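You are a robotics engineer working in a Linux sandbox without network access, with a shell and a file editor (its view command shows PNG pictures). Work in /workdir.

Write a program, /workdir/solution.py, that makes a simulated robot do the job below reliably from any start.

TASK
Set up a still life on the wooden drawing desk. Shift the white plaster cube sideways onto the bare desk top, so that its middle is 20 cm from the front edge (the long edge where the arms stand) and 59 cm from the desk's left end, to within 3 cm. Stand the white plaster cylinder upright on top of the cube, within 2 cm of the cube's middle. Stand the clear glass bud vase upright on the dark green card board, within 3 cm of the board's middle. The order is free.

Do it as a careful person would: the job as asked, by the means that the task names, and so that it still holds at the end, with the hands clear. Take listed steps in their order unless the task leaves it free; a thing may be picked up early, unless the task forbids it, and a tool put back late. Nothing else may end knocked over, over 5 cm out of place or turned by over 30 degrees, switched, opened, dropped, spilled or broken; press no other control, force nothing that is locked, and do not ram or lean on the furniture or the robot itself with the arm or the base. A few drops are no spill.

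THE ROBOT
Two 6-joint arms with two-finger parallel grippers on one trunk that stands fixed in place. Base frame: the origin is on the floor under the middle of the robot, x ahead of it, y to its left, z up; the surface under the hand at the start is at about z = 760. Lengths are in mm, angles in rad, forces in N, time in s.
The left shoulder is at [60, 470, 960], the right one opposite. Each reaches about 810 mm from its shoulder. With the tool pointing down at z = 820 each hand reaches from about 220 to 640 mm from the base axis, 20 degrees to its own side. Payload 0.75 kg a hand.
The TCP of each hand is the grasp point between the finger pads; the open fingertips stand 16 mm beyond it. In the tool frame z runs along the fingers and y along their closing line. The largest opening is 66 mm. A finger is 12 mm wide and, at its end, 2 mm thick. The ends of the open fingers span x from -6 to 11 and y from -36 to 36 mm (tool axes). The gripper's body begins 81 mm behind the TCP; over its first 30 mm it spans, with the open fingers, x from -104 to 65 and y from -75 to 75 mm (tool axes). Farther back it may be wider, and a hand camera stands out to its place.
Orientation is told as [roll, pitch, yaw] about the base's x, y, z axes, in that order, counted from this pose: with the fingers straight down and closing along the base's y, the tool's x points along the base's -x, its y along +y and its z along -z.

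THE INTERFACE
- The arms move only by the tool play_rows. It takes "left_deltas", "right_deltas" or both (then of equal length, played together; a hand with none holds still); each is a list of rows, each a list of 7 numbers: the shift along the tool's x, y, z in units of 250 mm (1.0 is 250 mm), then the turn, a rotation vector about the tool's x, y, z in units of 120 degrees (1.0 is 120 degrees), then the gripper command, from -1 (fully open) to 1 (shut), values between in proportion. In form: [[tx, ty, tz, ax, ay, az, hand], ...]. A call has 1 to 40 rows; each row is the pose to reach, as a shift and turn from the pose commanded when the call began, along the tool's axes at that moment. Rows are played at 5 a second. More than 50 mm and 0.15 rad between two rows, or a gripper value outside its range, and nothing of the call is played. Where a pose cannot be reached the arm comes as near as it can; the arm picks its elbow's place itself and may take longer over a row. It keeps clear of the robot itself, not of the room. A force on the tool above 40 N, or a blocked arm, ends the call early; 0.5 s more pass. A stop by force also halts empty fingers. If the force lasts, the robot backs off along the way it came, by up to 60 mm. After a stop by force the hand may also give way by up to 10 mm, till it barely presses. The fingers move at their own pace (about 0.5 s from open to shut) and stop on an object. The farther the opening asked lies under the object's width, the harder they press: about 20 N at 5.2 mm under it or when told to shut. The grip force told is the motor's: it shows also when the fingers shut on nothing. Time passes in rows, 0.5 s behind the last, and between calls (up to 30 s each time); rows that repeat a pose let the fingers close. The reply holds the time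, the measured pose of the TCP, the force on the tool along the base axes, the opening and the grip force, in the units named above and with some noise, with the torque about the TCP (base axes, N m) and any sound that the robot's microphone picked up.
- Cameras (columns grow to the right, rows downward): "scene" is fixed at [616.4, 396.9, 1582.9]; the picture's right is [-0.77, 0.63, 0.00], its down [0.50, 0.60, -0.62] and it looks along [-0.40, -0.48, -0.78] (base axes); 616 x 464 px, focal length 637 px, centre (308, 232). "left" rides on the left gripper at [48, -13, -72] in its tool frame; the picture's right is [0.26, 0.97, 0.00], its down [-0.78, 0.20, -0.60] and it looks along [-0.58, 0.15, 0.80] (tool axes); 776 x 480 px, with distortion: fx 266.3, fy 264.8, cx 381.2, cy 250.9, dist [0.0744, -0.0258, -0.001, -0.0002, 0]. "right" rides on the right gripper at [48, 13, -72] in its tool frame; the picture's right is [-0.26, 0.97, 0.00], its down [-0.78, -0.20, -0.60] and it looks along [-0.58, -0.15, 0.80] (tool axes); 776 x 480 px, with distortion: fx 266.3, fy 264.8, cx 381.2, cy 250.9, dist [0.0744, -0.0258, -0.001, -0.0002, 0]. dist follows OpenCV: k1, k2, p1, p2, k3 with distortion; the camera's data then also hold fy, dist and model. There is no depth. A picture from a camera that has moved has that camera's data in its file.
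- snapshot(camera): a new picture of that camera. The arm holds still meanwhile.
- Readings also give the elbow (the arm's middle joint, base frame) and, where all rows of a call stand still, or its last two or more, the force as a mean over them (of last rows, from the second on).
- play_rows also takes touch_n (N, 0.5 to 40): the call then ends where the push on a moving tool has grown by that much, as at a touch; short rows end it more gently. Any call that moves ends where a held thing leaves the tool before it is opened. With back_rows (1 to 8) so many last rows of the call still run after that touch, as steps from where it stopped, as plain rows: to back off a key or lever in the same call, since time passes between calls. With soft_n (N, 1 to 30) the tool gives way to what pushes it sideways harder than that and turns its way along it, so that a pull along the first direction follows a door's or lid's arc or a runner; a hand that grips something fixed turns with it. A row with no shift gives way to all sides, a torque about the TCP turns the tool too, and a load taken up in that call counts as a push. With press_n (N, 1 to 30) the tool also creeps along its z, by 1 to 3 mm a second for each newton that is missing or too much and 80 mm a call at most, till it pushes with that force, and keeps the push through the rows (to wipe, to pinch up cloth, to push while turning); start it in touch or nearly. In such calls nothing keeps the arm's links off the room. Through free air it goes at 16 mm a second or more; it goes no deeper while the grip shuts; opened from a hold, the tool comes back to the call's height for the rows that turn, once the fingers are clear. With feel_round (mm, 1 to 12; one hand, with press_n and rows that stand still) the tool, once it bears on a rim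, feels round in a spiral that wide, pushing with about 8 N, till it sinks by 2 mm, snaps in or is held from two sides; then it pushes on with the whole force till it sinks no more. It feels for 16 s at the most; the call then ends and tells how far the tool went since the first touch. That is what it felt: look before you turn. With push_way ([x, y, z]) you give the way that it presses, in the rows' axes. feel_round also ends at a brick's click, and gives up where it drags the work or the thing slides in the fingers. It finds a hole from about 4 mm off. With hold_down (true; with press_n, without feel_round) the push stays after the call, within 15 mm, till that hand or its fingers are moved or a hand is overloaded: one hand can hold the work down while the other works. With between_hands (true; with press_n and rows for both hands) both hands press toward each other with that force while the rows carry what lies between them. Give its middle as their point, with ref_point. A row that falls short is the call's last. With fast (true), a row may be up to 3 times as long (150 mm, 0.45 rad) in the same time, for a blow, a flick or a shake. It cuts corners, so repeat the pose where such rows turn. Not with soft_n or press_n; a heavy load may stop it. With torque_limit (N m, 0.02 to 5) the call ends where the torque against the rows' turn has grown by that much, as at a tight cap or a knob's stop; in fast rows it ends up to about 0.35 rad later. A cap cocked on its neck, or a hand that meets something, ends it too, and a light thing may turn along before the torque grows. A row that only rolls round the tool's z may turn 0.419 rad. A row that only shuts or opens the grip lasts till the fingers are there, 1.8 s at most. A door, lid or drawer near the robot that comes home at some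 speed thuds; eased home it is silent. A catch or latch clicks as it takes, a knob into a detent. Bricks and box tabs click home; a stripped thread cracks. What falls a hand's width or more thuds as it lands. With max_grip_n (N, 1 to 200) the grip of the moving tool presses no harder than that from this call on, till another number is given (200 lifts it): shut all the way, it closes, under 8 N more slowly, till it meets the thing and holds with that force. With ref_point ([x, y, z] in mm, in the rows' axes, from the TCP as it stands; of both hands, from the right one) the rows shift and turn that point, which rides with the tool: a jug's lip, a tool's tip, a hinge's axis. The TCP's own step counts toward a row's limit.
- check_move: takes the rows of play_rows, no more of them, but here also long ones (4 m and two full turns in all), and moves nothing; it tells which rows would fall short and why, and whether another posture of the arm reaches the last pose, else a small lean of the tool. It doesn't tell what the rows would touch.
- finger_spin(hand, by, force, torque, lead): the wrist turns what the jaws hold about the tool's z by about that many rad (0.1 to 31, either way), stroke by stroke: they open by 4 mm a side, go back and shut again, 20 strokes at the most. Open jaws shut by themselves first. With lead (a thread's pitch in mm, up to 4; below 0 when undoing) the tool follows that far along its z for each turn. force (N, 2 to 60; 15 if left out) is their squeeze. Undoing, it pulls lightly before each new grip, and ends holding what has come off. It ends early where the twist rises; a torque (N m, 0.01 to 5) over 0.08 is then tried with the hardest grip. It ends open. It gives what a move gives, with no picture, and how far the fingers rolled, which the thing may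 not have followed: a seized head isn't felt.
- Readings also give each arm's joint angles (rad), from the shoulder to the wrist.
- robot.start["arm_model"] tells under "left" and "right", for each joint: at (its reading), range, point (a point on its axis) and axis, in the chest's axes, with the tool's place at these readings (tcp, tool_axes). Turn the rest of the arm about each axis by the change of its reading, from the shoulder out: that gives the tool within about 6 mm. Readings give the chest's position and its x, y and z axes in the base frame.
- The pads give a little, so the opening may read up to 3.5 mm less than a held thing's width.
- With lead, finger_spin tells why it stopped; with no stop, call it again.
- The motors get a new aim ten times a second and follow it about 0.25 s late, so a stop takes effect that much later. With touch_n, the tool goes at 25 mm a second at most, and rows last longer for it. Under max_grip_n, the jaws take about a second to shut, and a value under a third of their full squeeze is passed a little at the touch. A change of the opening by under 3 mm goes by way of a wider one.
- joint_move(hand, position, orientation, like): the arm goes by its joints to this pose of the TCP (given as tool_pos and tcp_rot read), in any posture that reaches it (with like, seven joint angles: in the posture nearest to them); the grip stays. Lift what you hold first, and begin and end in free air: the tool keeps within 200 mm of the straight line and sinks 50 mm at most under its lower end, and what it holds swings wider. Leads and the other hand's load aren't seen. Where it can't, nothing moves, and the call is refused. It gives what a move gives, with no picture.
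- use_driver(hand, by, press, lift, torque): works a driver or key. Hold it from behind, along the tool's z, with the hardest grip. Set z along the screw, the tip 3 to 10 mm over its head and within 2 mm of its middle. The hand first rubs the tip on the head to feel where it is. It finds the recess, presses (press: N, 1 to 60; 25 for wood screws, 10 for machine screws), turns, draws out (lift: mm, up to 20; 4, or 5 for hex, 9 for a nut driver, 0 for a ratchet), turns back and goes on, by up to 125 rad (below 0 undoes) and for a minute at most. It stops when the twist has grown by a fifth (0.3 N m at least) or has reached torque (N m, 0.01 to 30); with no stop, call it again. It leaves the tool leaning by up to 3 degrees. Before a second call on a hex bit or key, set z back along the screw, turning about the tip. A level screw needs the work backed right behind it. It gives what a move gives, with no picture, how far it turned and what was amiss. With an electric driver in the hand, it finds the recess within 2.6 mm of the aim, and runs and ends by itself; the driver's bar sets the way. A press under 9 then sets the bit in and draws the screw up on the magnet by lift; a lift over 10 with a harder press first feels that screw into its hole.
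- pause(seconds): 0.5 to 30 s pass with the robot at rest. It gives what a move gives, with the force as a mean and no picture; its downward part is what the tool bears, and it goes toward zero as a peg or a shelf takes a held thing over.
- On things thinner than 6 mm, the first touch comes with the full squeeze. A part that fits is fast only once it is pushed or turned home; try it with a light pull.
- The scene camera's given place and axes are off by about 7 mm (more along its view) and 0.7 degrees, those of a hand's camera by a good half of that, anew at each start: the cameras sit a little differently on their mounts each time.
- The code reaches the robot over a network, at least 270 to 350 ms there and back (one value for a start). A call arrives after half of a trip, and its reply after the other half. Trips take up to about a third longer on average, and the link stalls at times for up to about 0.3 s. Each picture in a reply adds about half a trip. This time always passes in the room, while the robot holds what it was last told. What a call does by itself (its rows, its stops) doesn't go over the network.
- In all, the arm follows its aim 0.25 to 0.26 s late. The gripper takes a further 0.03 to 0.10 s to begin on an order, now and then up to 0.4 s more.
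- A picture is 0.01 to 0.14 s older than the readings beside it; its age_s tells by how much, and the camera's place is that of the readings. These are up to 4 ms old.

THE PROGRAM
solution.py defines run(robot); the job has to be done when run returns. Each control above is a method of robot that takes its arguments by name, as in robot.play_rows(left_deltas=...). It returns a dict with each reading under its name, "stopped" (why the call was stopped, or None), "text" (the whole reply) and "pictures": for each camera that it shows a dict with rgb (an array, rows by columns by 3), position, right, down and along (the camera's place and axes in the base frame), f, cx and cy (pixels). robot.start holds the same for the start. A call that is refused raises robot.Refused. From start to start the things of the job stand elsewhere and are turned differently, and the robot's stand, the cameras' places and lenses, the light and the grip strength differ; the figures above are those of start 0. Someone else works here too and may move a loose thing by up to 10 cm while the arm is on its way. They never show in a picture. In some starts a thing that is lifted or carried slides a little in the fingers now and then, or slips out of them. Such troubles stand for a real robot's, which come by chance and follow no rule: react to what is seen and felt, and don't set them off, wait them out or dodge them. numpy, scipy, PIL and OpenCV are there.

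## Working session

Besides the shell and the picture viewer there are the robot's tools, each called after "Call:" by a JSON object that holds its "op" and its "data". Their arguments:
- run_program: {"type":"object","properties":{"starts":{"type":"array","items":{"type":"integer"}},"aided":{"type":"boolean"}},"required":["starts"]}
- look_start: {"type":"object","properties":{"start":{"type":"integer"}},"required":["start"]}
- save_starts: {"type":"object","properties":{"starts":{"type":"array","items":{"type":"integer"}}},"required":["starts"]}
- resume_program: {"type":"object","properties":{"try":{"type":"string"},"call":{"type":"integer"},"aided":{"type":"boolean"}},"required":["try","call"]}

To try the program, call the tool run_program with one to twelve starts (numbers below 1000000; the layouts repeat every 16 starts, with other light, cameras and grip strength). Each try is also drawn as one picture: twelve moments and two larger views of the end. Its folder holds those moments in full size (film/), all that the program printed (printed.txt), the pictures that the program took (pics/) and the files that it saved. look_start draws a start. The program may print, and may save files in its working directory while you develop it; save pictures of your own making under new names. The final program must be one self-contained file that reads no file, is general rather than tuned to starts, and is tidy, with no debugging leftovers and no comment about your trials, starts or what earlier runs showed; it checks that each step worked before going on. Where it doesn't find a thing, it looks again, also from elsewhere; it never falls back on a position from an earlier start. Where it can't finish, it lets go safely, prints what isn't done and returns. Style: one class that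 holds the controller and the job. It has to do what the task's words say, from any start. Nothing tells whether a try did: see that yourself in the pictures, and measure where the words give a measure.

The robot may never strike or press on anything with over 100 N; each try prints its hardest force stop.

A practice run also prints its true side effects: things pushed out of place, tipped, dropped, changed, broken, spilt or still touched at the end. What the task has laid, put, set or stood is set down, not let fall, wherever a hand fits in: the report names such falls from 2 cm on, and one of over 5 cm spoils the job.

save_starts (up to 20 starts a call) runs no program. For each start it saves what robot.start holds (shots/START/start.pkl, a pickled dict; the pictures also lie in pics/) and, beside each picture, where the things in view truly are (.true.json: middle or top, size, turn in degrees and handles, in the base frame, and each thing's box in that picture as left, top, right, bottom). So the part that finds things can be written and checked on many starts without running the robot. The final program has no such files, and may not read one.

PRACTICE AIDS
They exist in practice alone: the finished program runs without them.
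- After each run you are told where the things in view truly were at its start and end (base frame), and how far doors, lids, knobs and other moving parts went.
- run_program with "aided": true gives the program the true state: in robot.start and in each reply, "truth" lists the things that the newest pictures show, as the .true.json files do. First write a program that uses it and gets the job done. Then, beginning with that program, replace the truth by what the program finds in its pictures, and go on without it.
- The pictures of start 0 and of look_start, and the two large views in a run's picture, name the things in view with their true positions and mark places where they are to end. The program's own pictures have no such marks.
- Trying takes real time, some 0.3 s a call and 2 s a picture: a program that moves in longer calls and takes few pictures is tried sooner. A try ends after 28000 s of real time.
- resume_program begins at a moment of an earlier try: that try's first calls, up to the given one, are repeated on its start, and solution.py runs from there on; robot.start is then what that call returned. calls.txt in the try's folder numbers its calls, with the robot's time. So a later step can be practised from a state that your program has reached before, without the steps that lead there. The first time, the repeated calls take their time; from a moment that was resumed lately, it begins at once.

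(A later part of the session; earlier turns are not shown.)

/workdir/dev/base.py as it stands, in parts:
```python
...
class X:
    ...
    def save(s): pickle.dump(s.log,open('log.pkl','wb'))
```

Call:
{"op": "run_program", "data": {"starts": [51,52,53,54,55,56,57,58,59,60,61,62]}}

```text
start 51: the program ran to its end; ended at 313 s after 135 calls; force stops 0; side effects: none; picture: runs/017_start51/film.png
truly, at the start (base frame, mm): plaster cube middle [430.0, -110.0, 792.0], turned -90.0 degrees; desk front strip top [355.0, -65.0, 760.0], turned -90.0 degrees; plaster cylinder middle [403.0, 168.0, 810.0], turned 144.0 degrees; bud vase middle [508.0, 98.0, 835.0], turned -99.0 degrees; mount board middle [430.0, -110.0, 761.0], turned -90.0 degrees; push pin middle [538.0, -161.0, 773.0], turned -90.0 degrees; push pin middle [538.0, -29.0, 773.0], turned -90.0 degrees; pencil study sheet middle [635.0, -95.0, 760.0], its own corners [[530.0, -21.0, 760.0], [530.0, -169.0, 760.0], [740.0, -169.0, 760.0], [740.0, -21.0, 760.0]], 100% lying open; eraser middle [600.0, 45.0, 766.0], turned -20.0 degrees; push pin middle [555.0, 204.0, 773.0], turned -90.0 degrees
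truly, at the end (base frame, mm): plaster cube middle [421.0, 35.0, 790.0], turned -92.0 degrees; desk front strip top [355.0, -65.0, 760.0], turned -90.0 degrees; plaster cylinder middle [423.0, 33.0, 870.0], turned 144.0 degrees; bud vase middle [428.0, -110.0, 837.0], turned -79.0 degrees; mount board middle [430.0, -110.0, 761.0], turned -90.0 degrees; block magnet middle [563.0, 436.0, 763.0], turned -66.0 degrees; push pin middle [555.0, 204.0, 773.0], turned -90.0 degrees; wing nut middle [580.0, 567.0, 816.0], turned -90.0 degrees; washer middle [580.0, 567.0, 804.0], turned -90.0 degrees; push pin middle [538.0, -161.0, 773.0], turned -90.0 degrees; washer middle [580.0, 567.0, 802.0], turned -90.0 degrees; hex lock nut middle [580.0, 567.0, 797.0], turned -90.0 degrees; mount board middle [550.0, -585.0, 761.0], turned -87.0 degrees
truly, parts that move: pen drawer slides from 0 (shut) to 300 (open) mm: 0 at the start, 0 to 0 on the way, 0 at the end; desk lamp switch turns from -22 (shut) to 22 (open) degrees: -22 at the start, -22 to -22 on the way, -22 at the end
The still life is set up.

start 52: the program ran to its end; ended at 301 s after 127 calls; force stops 0; side effects: none; picture: runs/017_start52/film.png
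truly, at the start (base frame, mm): plaster cube middle [430.0, -110.0, 792.0], turned -90.0 degrees; desk front strip top [355.0, -65.0, 760.0], turned -90.0 degrees; plaster cylinder middle [377.0, 176.0, 810.0], turned -148.0 degrees; bud vase middle [525.0, 134.0, 835.0], turned -14.0 degrees; mount board middle [430.0, -110.0, 761.0], turned -90.0 degrees; push pin middle [555.0, 203.0, 773.0], turned -90.0 degrees; push pin middle [538.0, -29.0, 773.0], turned -90.0 degrees; eraser middle [600.0, 45.0, 766.0], turned -20.0 degrees; push pin middle [538.0, -161.0, 773.0], turned -90.0 degrees
truly, at the end (base frame, mm): plaster cube middle [421.0, 33.0, 790.0], turned -90.0 degrees; desk front strip top [355.0, -65.0, 760.0], turned -90.0 degrees; plaster cylinder middle [422.0, 31.0, 870.0], turned -147.0 degrees; bud vase middle [428.0, -106.0, 837.0], turned 11.0 degrees; mount board middle [430.0, -110.0, 761.0], turned -90.0 degrees; block magnet middle [563.0, 436.0, 763.0], turned -66.0 degrees; push pin middle [555.0, 203.0, 773.0], turned -90.0 degrees; wing nut middle [580.0, 567.0, 816.0], turned -90.0 degrees; push pin middle [538.0, -161.0, 773.0], turned -90.0 degrees; washer middle [580.0, 567.0, 804.0], turned -90.0 degrees; washer middle [580.0, 567.0, 802.0], turned -90.0 degrees; hex lock nut middle [580.0, 567.0, 797.0], turned -90.0 degrees; mount board middle [550.0, -585.0, 761.0], turned -87.0 degrees
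The still life is set up.

start 53: the program ran to its end; ended at 317 s after 137 calls; force stops 0; side effects: none; picture: runs/017_start53/film.png
truly, at the start (base frame, mm): plaster cube middle [480.0, -160.0, 792.0], turned -90.0 degrees; desk front strip top [405.0, -115.0, 760.0], turned -90.0 degrees; plaster cylinder middle [382.0, 65.0, 810.0], turned 55.0 degrees; bud vase middle [462.0, 161.0, 835.0], turned -104.0 degrees; mount board middle [480.0, -160.0, 761.0], turned -90.0 degrees; push pin middle [605.0, 153.0, 773.0], turned -90.0 degrees; push pin middle [588.0, -79.0, 773.0], turned -90.0 degrees; push pin middle [588.0, -211.0, 773.0], turned -90.0 degrees; pen drawer middle [476.0, 190.0, 665.0], slid to 0.0 (shut 0.0, open 300.0); eraser middle [650.0, -5.0, 766.0], turned -20.0 degrees
truly, at the end (base frame, mm): plaster cube middle [475.0, -18.0, 790.0], turned -92.0 degrees; desk front strip top [405.0, -115.0, 760.0], turned -90.0 degrees; plaster cylinder middle [477.0, -19.0, 870.0], turned 55.0 degrees; bud vase middle [479.0, -160.0, 837.0], turned -103.0 degrees; mount board middle [480.0, -160.0, 761.0], turned -90.0 degrees; block magnet middle [613.0, 386.0, 763.0], turned -66.0 degrees; tool drawer middle [475.0, -420.0, 665.0], slid to 0.0 (shut 0.0, open 300.0); push pin middle [588.0, -211.0, 773.0], turned -90.0 degrees; wing nut middle [630.0, 517.0, 816.0], turned -90.0 degrees; washer middle [630.0, 517.0, 804.0], turned -90.0 degrees; washer middle [630.0, 517.0, 802.0], turned -90.0 degrees; hex lock nut middle [630.0, 517.0, 797.0], turned -90.0 degrees; pen drawer middle [476.0, 190.0, 665.0], slid to 0.0 (shut 0.0, open 300.0); push pin middle [605.0, 153.0, 773.0], turned -90.0 degrees
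truly, parts that move: pen drawer slides from 0 (shut) to 300 (open) mm: 0 at the start, 0 to 0 on the way, 0 at the end; tool drawer slides from 0 (shut) to 300 (open) mm: 0 at the start, 0 to 0 on the way, 0 at the end
The still life is set up.

start 54: the program ran to its end; ended at 292 s after 133 calls; force stops 0; side effects: none; picture: runs/017_start54/film.png
truly, at the start (base frame, mm): plaster cube middle [430.0, -110.0, 792.0], turned -90.0 degrees; desk front strip top [355.0, -65.0, 760.0], turned -90.0 degrees; plaster cylinder middle [328.0, 174.0, 810.0], turned -163.0 degrees; bud vase middle [462.0, 178.0, 835.0], turned 131.0 degrees; mount board middle [430.0, -110.0, 761.0], turned -90.0 degrees; push pin middle [538.0, -29.0, 773.0], turned -90.0 degrees; push pin middle [538.0, -161.0, 773.0], turned -90.0 degrees; push pin middle [555.0, 204.0, 773.0], turned -90.0 degrees
truly, at the end (base frame, mm): plaster cube middle [422.0, 32.0, 790.0], turned -91.0 degrees; desk front strip top [355.0, -65.0, 760.0], turned -90.0 degrees; plaster cylinder middle [425.0, 31.0, 870.0], turned -151.0 degrees; bud vase middle [431.0, -110.0, 837.0], turned 132.0 degrees; mount board middle [430.0, -110.0, 761.0], turned -90.0 degrees; block magnet middle [563.0, 436.0, 763.0], turned -66.0 degrees; push pin middle [538.0, -161.0, 773.0], turned -90.0 degrees; push pin middle [555.0, 204.0, 773.0], turned -90.0 degrees; wing nut middle [580.0, 567.0, 816.0], turned -90.0 degrees; washer middle [580.0, 567.0, 804.0], turned -90.0 degrees; washer middle [580.0, 567.0, 802.0], turned -90.0 degrees; hex lock nut middle [580.0, 567.0, 797.0], turned -90.0 degrees; mount board middle [550.0, -585.0, 761.0], turned -87.0 degrees
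truly, parts that move: pen drawer slides from 0 (shut) to 300 (open) mm: 0 at the start, 0 to 0 on the way, 0 at the end; tool drawer slides from 0 (shut) to 300 (open) mm: 0 at the start, 0 to 0 on the way, 0 at the end
The still life is set up.

start 55: the program ran to its end; ended at 279 s after 124 calls; force stops 0; side effects: none; picture: runs/017_start55/film.png
truly, at the start (base frame, mm): plaster cube middle [430.0, -160.0, 792.0], turned -90.0 degrees; desk front strip top [355.0, -115.0, 760.0], turned -90.0 degrees; plaster cylinder middle [268.0, 172.0, 810.0], turned -67.0 degrees; bud vase middle [382.0, 75.0, 835.0], turned 175.0 degrees; mount board middle [430.0, -160.0, 761.0], turned -90.0 degrees; push pin middle [555.0, 153.0, 773.0], turned -90.0 degrees; pen drawer middle [426.0, 190.0, 665.0], slid to 0.0 (shut 0.0, open 300.0); push pin middle [538.0, -79.0, 773.0], turned -90.0 degrees; eraser middle [600.0, -5.0, 766.0], turned -20.0 degrees; push pin middle [538.0, -211.0, 773.0], turned -90.0 degrees; block magnet middle [563.0, 386.0, 763.0], turned -66.0 degrees
truly, at the end (base frame, mm): plaster cube middle [422.0, -13.0, 790.0], turned -91.0 degrees; desk front strip top [355.0, -115.0, 760.0], turned -90.0 degrees; plaster cylinder middle [424.0, -13.0, 870.0], turned -29.0 degrees; bud vase middle [429.0, -161.0, 837.0], turned 174.0 degrees; mount board middle [430.0, -160.0, 761.0], turned -90.0 degrees; block magnet middle [563.0, 386.0, 763.0], turned -66.0 degrees; push pin middle [538.0, -211.0, 773.0], turned -90.0 degrees; wing nut middle [580.0, 517.0, 816.0], turned -90.0 degrees; tool drawer middle [425.0, -420.0, 665.0], slid to 0.0 (shut 0.0, open 300.0); washer middle [580.0, 517.0, 804.0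], turned -90.0 degrees; washer middle [580.0, 517.0, 802.0], turned -90.0 degrees; hex lock nut middle [580.0, 517.0, 797.0], turned -90.0 degrees; push pin middle [555.0, 153.0, 773.0], turned -90.0 degrees; pen drawer middle [426.0, 190.0, 665.0], slid to 0.0 (shut 0.0, open 300.0); spare sheet middle [660.0, -385.0, 760.0], its own corners [[509.0, -284.0, 760.0], [514.0, -494.0, 760.0], [811.0, -486.0, 760.0], [806.0, -276.0, 760.0]], 100% lying open
truly, parts that move: pen drawer slides from 0 (shut) to 300 (open) mm: 0 at the start, 0 to 0 on the way, 0 at the end; tool drawer slides from 0 (shut) to 300 (open) mm: 0 at the start, 0 to 0 on the way, 0 at the end
Trouble: the left arm was stopped: stopped in row 17 (left hand): the held thing left the tool; the commanded pose is now the measured one.
The still life is set up.

start 56: the program ran to its end; ended at 222 s after 100 calls; force stops 0; side effects: none; picture: runs/017_start56/film.png
truly, at the start (base frame, mm): plaster cube middle [430.0, -160.0, 792.0], turned -90.0 degrees; desk front strip top [355.0, -115.0, 760.0], turned -90.0 degrees; plaster cylinder middle [411.0, 111.0, 810.0], turned -96.0 degrees; bud vase middle [513.0, 2.0, 835.0], turned 151.0 degrees; mount board middle [430.0, -160.0, 761.0], turned -90.0 degrees; push pin middle [538.0, -211.0, 773.0], turned -90.0 degrees; push pin middle [538.0, -79.0, 773.0], turned -90.0 degrees; push pin middle [555.0, 154.0, 773.0], turned -90.0 degrees; pencil study sheet middle [635.0, -145.0, 760.0], its own corners [[530.0, -71.0, 760.0], [530.0, -219.0, 760.0], [740.0, -219.0, 760.0], [740.0, -71.0, 760.0]], 100% lying open; spare sheet middle [660.0, -385.0, 760.0], its own corners [[509.0, -284.0, 760.0], [514.0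, -494.0, 760.0], [811.0, -486.0, 760.0], [806.0, -276.0, 760.0]], 100% lying open
truly, at the end (base frame, mm): plaster cube middle [421.0, -20.0, 790.0], turned -88.0 degrees; desk front strip top [355.0, -115.0, 760.0], turned -90.0 degrees; plaster cylinder middle [420.0, -17.0, 870.0], turned -77.0 degrees; bud vase middle [430.0, -159.0, 837.0], turned -180.0 degrees; mount board middle [430.0, -160.0, 761.0], turned -90.0 degrees; push pin middle [538.0, -211.0, 773.0], turned -90.0 degrees; block magnet middle [563.0, 386.0, 763.0], turned -66.0 degrees; wing nut middle [580.0, 517.0, 816.0], turned -90.0 degrees; washer middle [580.0, 517.0, 804.0], turned -90.0 degrees; washer middle [580.0, 517.0, 802.0], turned -90.0 degrees; hex lock nut middle [580.0, 517.0, 797.0], turned -90.0 degrees; push pin middle [555.0, 154.0, 773.0], turned -90.0 degrees; spare sheet middle [660.0, -385.0, 760.0], its own corners [[509.0, -284.0, 760.0], [514.0, -494.0, 760.0], [811.0, -486.0, 760.0], [806.0, -276.0, 760.0]], 100% lying open; mount board middle [550.0, -635.0, 761.0], turned -87.0 degrees; push pin middle [538.0, -79.0, 773.0], turned -90.0 degrees
The still life is set up.

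start 57: the program ran to its end; ended at 307 s after 135 calls; force stops 0; side effects: none; picture: runs/017_start57/film.png
truly, at the start (base frame, mm): plaster cube middle [480.0, -160.0, 792.0], turned -90.0 degrees; desk front strip top [405.0, -115.0, 760.0], turned -90.0 degrees; plaster cylinder middle [505.0, 174.0, 810.0], turned 96.0 degrees; bud vase middle [454.0, 80.0, 835.0], turned -36.0 degrees; mount board middle [480.0, -160.0, 761.0], turned -90.0 degrees; push pin middle [588.0, -211.0, 773.0], turned -90.0 degrees; push pin middle [588.0, -79.0, 773.0], turned -90.0 degrees; push pin middle [605.0, 153.0, 773.0], turned -90.0 degrees; pencil study sheet middle [685.0, -145.0, 760.0], its own corners [[580.0, -71.0, 760.0], [580.0, -219.0, 760.0], [790.0, -219.0, 760.0], [790.0, -71.0, 760.0]], 100% lying open; eraser middle [650.0, -5.0, 766.0], turned -20.0 degrees
truly, at the end (base frame, mm): plaster cube middle [475.0, -19.0, 790.0], turned -93.0 degrees; desk front strip top [405.0, -115.0, 760.0], turned -90.0 degrees; plaster cylinder middle [476.0, -19.0, 870.0], turned 108.0 degrees; bud vase middle [480.0, -160.0, 837.0], turned -35.0 degrees; mount board middle [480.0, -160.0, 761.0], turned -90.0 degrees; tool drawer middle [475.0, -420.0, 665.0], slid to 0.0 (shut 0.0, open 300.0); push pin middle [588.0, -211.0, 773.0], turned -90.0 degrees; block magnet middle [613.0, 386.0, 763.0], turned -66.0 degrees; wing nut middle [630.0, 517.0, 816.0], turned -90.0 degrees; washer middle [630.0, 517.0, 804.0], turned -90.0 degrees; washer middle [630.0, 517.0, 802.0], turned -90.0 degrees; hex lock nut middle [630.0, 517.0, 797.0], turned -90.0 degrees; pen drawer middle [476.0, 190.0, 665.0], slid to 0.0 (shut 0.0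, open 300.0)
truly, parts that move: tool drawer slides from 0 (shut) to 300 (open) mm: 0 at the start, 0 to 0 on the way, 0 at the end; pen drawer slides from 0 (shut) to 300 (open) mm: 0 at the start, 0 to 0 on the way, 0 at the end
The still life is set up.

start 58: the program ran to its end; ended at 300 s after 129 calls; force stops 0; side effects: none; picture: runs/017_start58/film.png
truly, at the start (base frame, mm): plaster cube middle [480.0, -110.0, 792.0], turned -90.0 degrees; desk front strip top [405.0, -65.0, 760.0], turned -90.0 degrees; plaster cylinder middle [359.0, 129.0, 810.0], turned 62.0 degrees; bud vase middle [494.0, 193.0, 835.0], turned 145.0 degrees; mount board middle [480.0, -110.0, 761.0], turned -90.0 degrees; push pin middle [588.0, -161.0, 773.0], turned -90.0 degrees; push pin middle [588.0, -29.0, 773.0], turned -90.0 degrees
truly, at the end (base frame, mm): plaster cube middle [476.0, 33.0, 790.0], turned -100.0 degrees; desk front strip top [405.0, -65.0, 760.0], turned -90.0 degrees; plaster cylinder middle [478.0, 33.0, 870.0], turned 39.0 degrees; bud vase middle [479.0, -113.0, 837.0], turned 139.0 degrees; mount board middle [480.0, -110.0, 761.0], turned -90.0 degrees; tool drawer middle [475.0, -370.0, 665.0], slid to 0.0 (shut 0.0, open 300.0); block magnet middle [613.0, 436.0, 763.0], turned -66.0 degrees; pen drawer middle [476.0, 240.0, 665.0], slid to 0.0 (shut 0.0, open 300.0); push pin middle [605.0, 203.0, 773.0], turned -90.0 degrees; push pin middle [588.0, -161.0, 773.0], turned -90.0 degrees; wing nut middle [630.0, 567.0, 816.0], turned -90.0 degrees; washer middle [630.0, 567.0, 804.0], turned -90.0 degrees; washer middle [630.0, 567.0, 802.0], turned -90.0 degrees; hex lock nut middle [630.0,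 567.0, 797.0], turned -90.0 degrees
truly, parts that move: tool drawer slides from 0 (shut) to 300 (open) mm: 0 at the start, 0 to 0 on the way, 0 at the end; pen drawer slides from 0 (shut) to 300 (open) mm: 0 at the start, 0 to 0 on the way, 0 at the end
The still life is set up.

start 59: the program ran to its end; ended at 313 s after 133 calls; force stops 0; side effects: none; picture: runs/017_start59/film.png
truly, at the start (base frame, mm): plaster cube middle [430.0, -110.0, 792.0], turned -90.0 degrees; desk front strip top [355.0, -65.0, 760.0], turned -90.0 degrees; plaster cylinder middle [312.0, 140.0, 810.0], turned -86.0 degrees; bud vase middle [474.0, 121.0, 835.0], turned -29.0 degrees; mount board middle [430.0, -110.0, 761.0], turned -90.0 degrees; push pin middle [555.0, 204.0, 773.0], turned -90.0 degrees; push pin middle [538.0, -161.0, 773.0], turned -90.0 degrees; push pin middle [538.0, -29.0, 773.0], turned -90.0 degrees
truly, at the end (base frame, mm): plaster cube middle [423.0, 32.0, 790.0], turned -90.0 degrees; desk front strip top [355.0, -65.0, 760.0], turned -90.0 degrees; plaster cylinder middle [423.0, 32.0, 870.0], turned -85.0 degrees; bud vase middle [432.0, -110.0, 837.0], turned 7.0 degrees; mount board middle [430.0, -110.0, 761.0], turned -90.0 degrees; block magnet middle [563.0, 436.0, 763.0], turned -66.0 degrees; push pin middle [555.0, 204.0, 773.0], turned -90.0 degrees; wing nut middle [580.0, 567.0, 816.0], turned -90.0 degrees; washer middle [580.0, 567.0, 804.0], turned -90.0 degrees; push pin middle [538.0, -161.0, 773.0], turned -90.0 degrees; washer middle [580.0, 567.0, 802.0], turned -90.0 degrees; hex lock nut middle [580.0, 567.0, 797.0], turned -90.0 degrees; mount board middle [550.0, -585.0, 761.0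], turned -87.0 degrees
truly, parts that move: pen drawer slides from 0 (shut) to 300 (open) mm: 0 at the start, 0 to 0 on the way, 0 at the end; tool drawer slides from 0 (shut) to 300 (open) mm: 0 at the start, 0 to 0 on the way, 0 at the end
The still life is set up.

start 60: the program ran to its end; ended at 308 s after 132 calls; force stops 0; side effects: none; picture: runs/017_start60/film.png
truly, at the start (base frame, mm): plaster cube middle [430.0, -160.0, 792.0], turned -90.0 degrees; desk front strip top [355.0, -115.0, 760.0], turned -90.0 degrees; plaster cylinder middle [395.0, 194.0, 810.0], turned -27.0 degrees; bud vase middle [427.0, 93.0, 835.0], turned 52.0 degrees; mount board middle [430.0, -160.0, 761.0], turned -90.0 degrees; push pin middle [538.0, -79.0, 773.0], turned -90.0 degrees; push pin middle [538.0, -211.0, 773.0], turned -90.0 degrees; push pin middle [555.0, 154.0, 773.0], turned -90.0 degrees; eraser middle [600.0, -5.0, 766.0], turned -20.0 degrees; pencil study sheet middle [635.0, -145.0, 760.0], its own corners [[530.0, -71.0, 760.0], [530.0, -219.0, 760.0], [740.0, -219.0, 760.0], [740.0, -71.0, 760.0]], 100% lying open; pen drawer middle [425.0, 190.0, 665.0], slid to 0.0 (shut 0.0, open 300.0)
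truly, at the end (base frame, mm): plaster cube middle [423.0, -16.0, 790.0], turned -92.0 degrees; desk front strip top [355.0, -115.0, 760.0], turned -90.0 degrees; plaster cylinder middle [425.0, -16.0, 870.0], turned -16.0 degrees; bud vase middle [430.0, -159.0, 837.0], turned 53.0 degrees; mount board middle [430.0, -160.0, 761.0], turned -90.0 degrees; push pin middle [538.0, -211.0, 773.0], turned -90.0 degrees; block magnet middle [563.0, 386.0, 763.0], turned -66.0 degrees; wing nut middle [580.0, 517.0, 816.0], turned -90.0 degrees; washer middle [580.0, 517.0, 804.0], turned -90.0 degrees; washer middle [580.0, 517.0, 802.0], turned -90.0 degrees; hex lock nut middle [580.0, 517.0, 797.0], turned -90.0 degrees; push pin middle [555.0, 154.0, 773.0], turned -90.0 degrees; spare sheet middle [660.0, -385.0, 760.0], its own corners [[509.0, -284.0, 760.0], [514.0, -494.0, 760.0], [811.0, -486.0, 760.0], [806.0, -276.0, 760.0]], 100% lying open; push pin middle [538.0, -79.0, 773.0], turned -90.0 degrees
truly, parts that move: pen drawer slides from 0 (shut) to 300 (open) mm: 0 at the start, 0 to 0 on the way, 0 at the end
The still life is set up.

start 61: the program ran to its end; ended at 338 s after 139 calls; force stops 0; side effects: none; picture: runs/017_start61/film.png
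truly, at the start (base frame, mm): plaster cube middle [430.0, -160.0, 792.0], turned -90.0 degrees; desk front strip top [355.0, -115.0, 760.0], turned -90.0 degrees; plaster cylinder middle [323.0, 17.0, 810.0], turned 60.0 degrees; bud vase middle [422.0, 97.0, 835.0], turned -99.0 degrees; mount board middle [430.0, -160.0, 761.0], turned -90.0 degrees; push pin middle [555.0, 154.0, 773.0], turned -90.0 degrees; push pin middle [538.0, -211.0, 773.0], turned -90.0 degrees; push pin middle [538.0, -79.0, 773.0], turned -90.0 degrees; eraser middle [600.0, -5.0, 766.0], turned -20.0 degrees; pencil study sheet middle [635.0, -145.0, 760.0], its own corners [[530.0, -71.0, 760.0], [530.0, -219.0, 760.0], [740.0, -219.0, 760.0], [740.0, -71.0, 760.0]], 100% lying open
truly, at the end (base frame, mm): plaster cube middle [422.0, -17.0, 790.0], turned -65.0 degrees; desk front strip top [355.0, -115.0, 760.0], turned -90.0 degrees; plaster cylinder middle [424.0, -18.0, 870.0], turned 78.0 degrees; bud vase middle [430.0, -159.0, 837.0], turned -111.0 degrees; mount board middle [430.0, -160.0, 761.0], turned -90.0 degrees; push pin middle [538.0, -211.0, 773.0], turned -90.0 degrees; block magnet middle [563.0, 386.0, 763.0], turned -66.0 degrees; wing nut middle [580.0, 517.0, 816.0], turned -90.0 degrees; washer middle [580.0, 517.0, 804.0], turned -90.0 degrees; washer middle [580.0, 517.0, 802.0], turned -90.0 degrees; hex lock nut middle [580.0, 517.0, 797.0], turned -90.0 degrees; push pin middle [555.0, 154.0, 773.0], turned -90.0 degrees
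Trouble: the cylinder is not seen where it was.
The still life is set up.

start 62: the program ran to its end; ended at 323 s after 133 calls; force stops 0; side effects: none; picture: runs/017_start62/film.png
truly, at the start (base frame, mm): plaster cube middle [480.0, -160.0, 792.0], turned -90.0 degrees; desk front strip top [405.0, -115.0, 760.0], turned -90.0 degrees; plaster cylinder middle [404.0, 125.0, 810.0], turned 92.0 degrees; bud vase middle [500.0, 176.0, 835.0], turned -175.0 degrees; mount board middle [480.0, -160.0, 761.0], turned -90.0 degrees; push pin middle [605.0, 154.0, 773.0], turned -90.0 degrees; push pin middle [588.0, -211.0, 773.0], turned -90.0 degrees; push pin middle [588.0, -79.0, 773.0], turned -90.0 degrees; eraser middle [650.0, -5.0, 766.0], turned -20.0 degrees
truly, at the end (base frame, mm): plaster cube middle [474.0, -20.0, 790.0], turned -92.0 degrees; desk front strip top [405.0, -115.0, 760.0], turned -90.0 degrees; plaster cylinder middle [475.0, -20.0, 870.0], turned 111.0 degrees; bud vase middle [477.0, -164.0, 837.0], turned -174.0 degrees; mount board middle [480.0, -160.0, 761.0], turned -90.0 degrees; tool drawer middle [475.0, -420.0, 665.0], slid to 0.0 (shut 0.0, open 300.0); block magnet middle [613.0, 386.0, 763.0], turned -66.0 degrees; push pin middle [588.0, -211.0, 773.0], turned -90.0 degrees; wing nut middle [630.0, 517.0, 816.0], turned -90.0 degrees; washer middle [630.0, 517.0, 804.0], turned -90.0 degrees; washer middle [630.0, 517.0, 802.0], turned -90.0 degrees; hex lock nut middle [630.0, 517.0, 797.0], turned -90.0 degrees; pen drawer middle [475.0, 190.0, 665.0], slid to 0.0 (shut 0.0, open 300.0)
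truly, parts that move: tool drawer slides from 0 (shut) to 300 (open) mm: 0 at the start, 0 to 0 on the way, 0 at the end; pen drawer slides from 0 (shut) to 300 (open) mm: 0 at the start, 0 to 0 on the way, 0 at the end
Trouble: a thing is not where it was.
The still life is set up.
```

```bash
cd /workdir && cmp solution.py runs/017_start55/solution.py && echo same && python3 - <<'E'
from PIL import Image
ims=[Image.open(f'runs/017_start{s}/film.png').crop((0,0,1280,600)) for s in (55,61,62)]
o=Image.new('RGB',(1280,1820),'red')
for i,m in enumerate(ims): o.paste(m,(0,610*i))
o.save('view/final_troubles.png')
E
ls runs/017_start55/pics | tr '\n' ' '; grep -n -i "left the tool" runs/017_start55/calls.txt | cut -c1-200
```

```text
same
000_left.json 000_left.png 000_right.json 000_right.png 000_scene.json 000_scene.png 001_left.json 001_left.png 002_right.json 002_right.png 005_left.json 005_left.png 007_left.json 007_left.png 010_left.json 010_left.png 015_left.json 015_left.png 018_left.json 018_left.png 021_left.json 021_left.png 025_right.json 025_right.png 028_right.json 028_right.png 032_right.json 032_right.png 043_left.json 043_left.png 045_scene.json 045_scene.png 060_right.json 060_right.png 063_right.json 063_right.png 065_right.json 065_right.png 077_left.json 077_left.png 078_scene.json 078_scene.png 095_right.json 095_right.png 098_left.json 098_left.png 101_left.json 101_left.png 113_left.json 113_left.png 114_right.json 114_right.png 115_scene.json 115_scene.png 117_left.json 117_left.png 119_left.json 119_left.png 129_right.json 129_right.png 130_scene.json 130_scene.png 148_left.json 148_left.png 151_scene.json 151_scene.png 152_left.json 152_left.png 153_right.json 153_right.png 
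```

View /workdir/view/final_troubles.png

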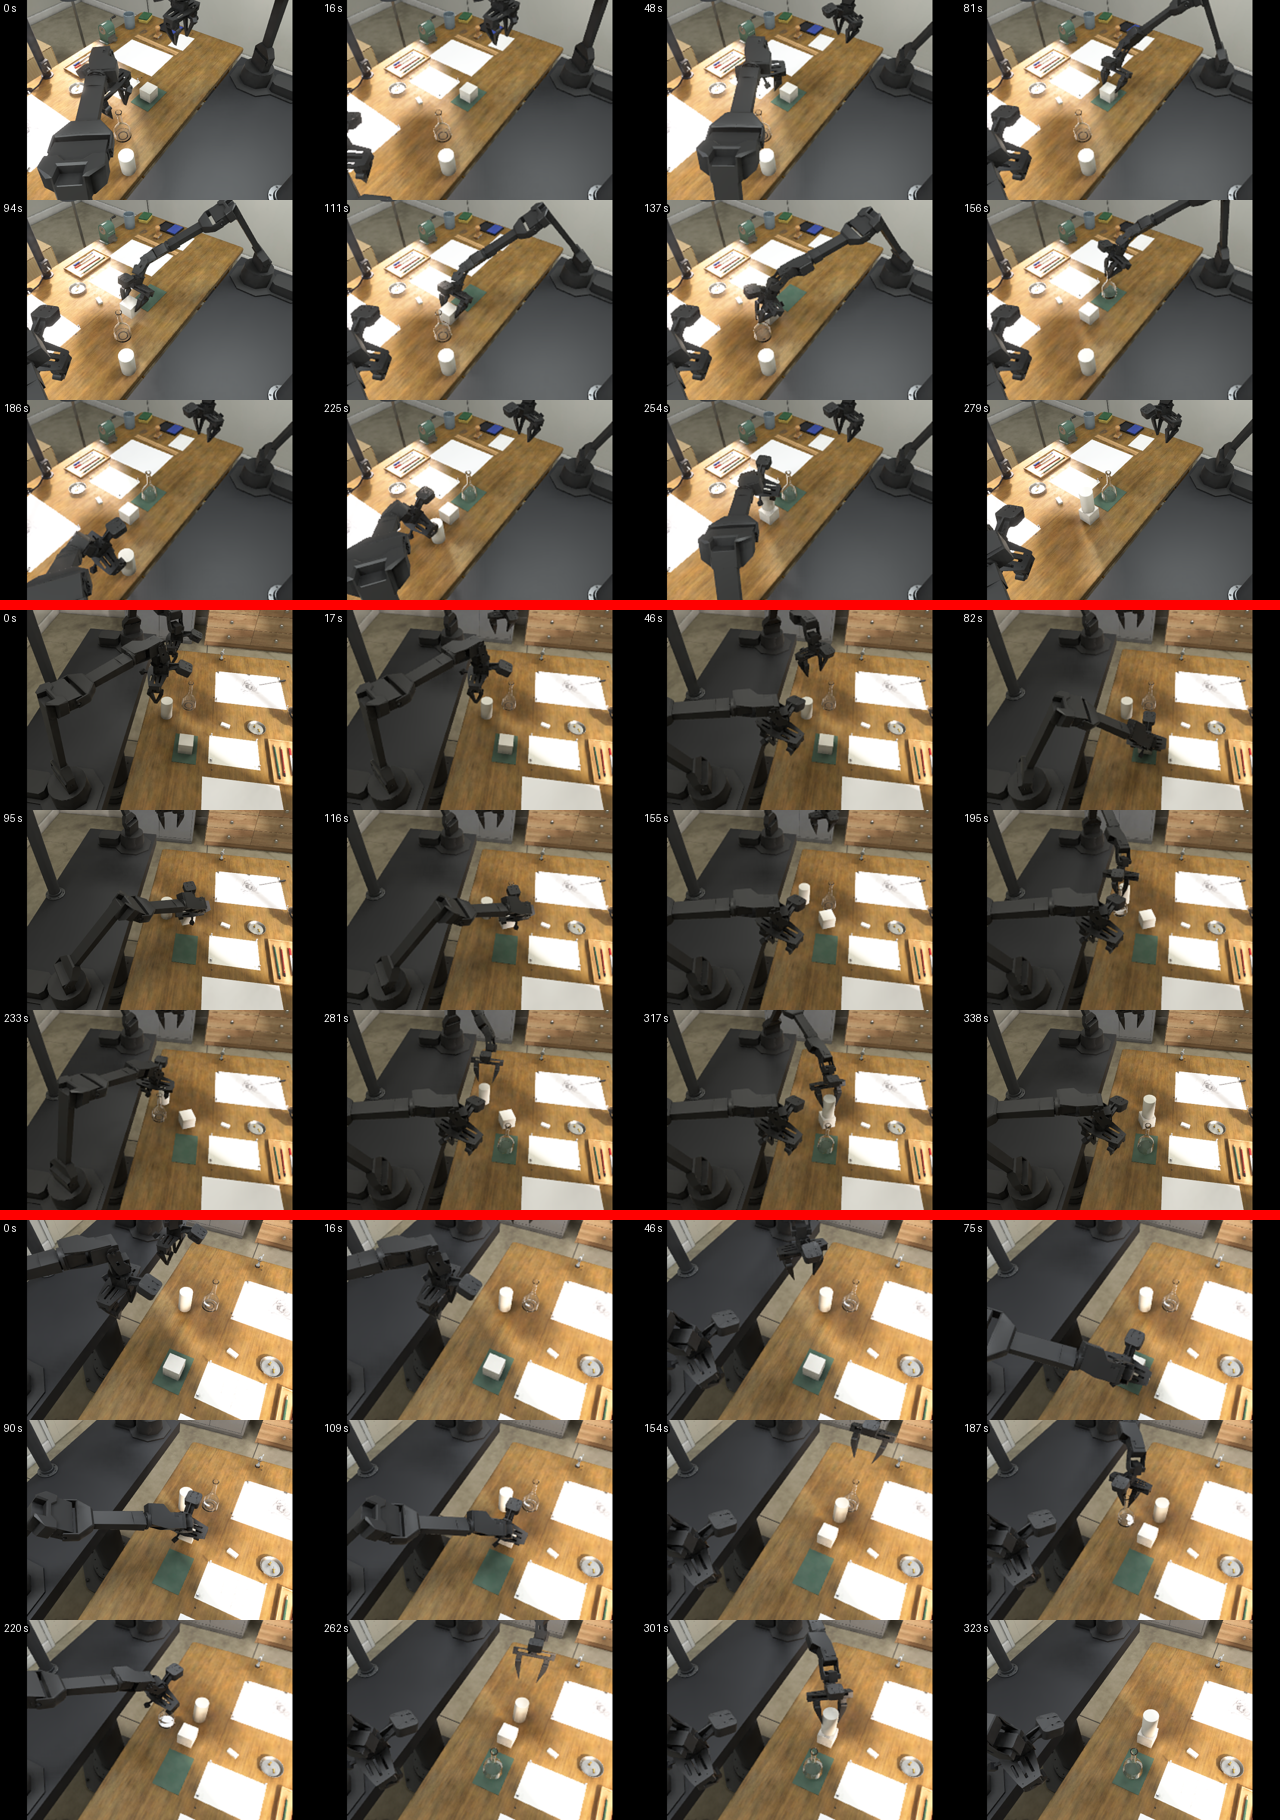

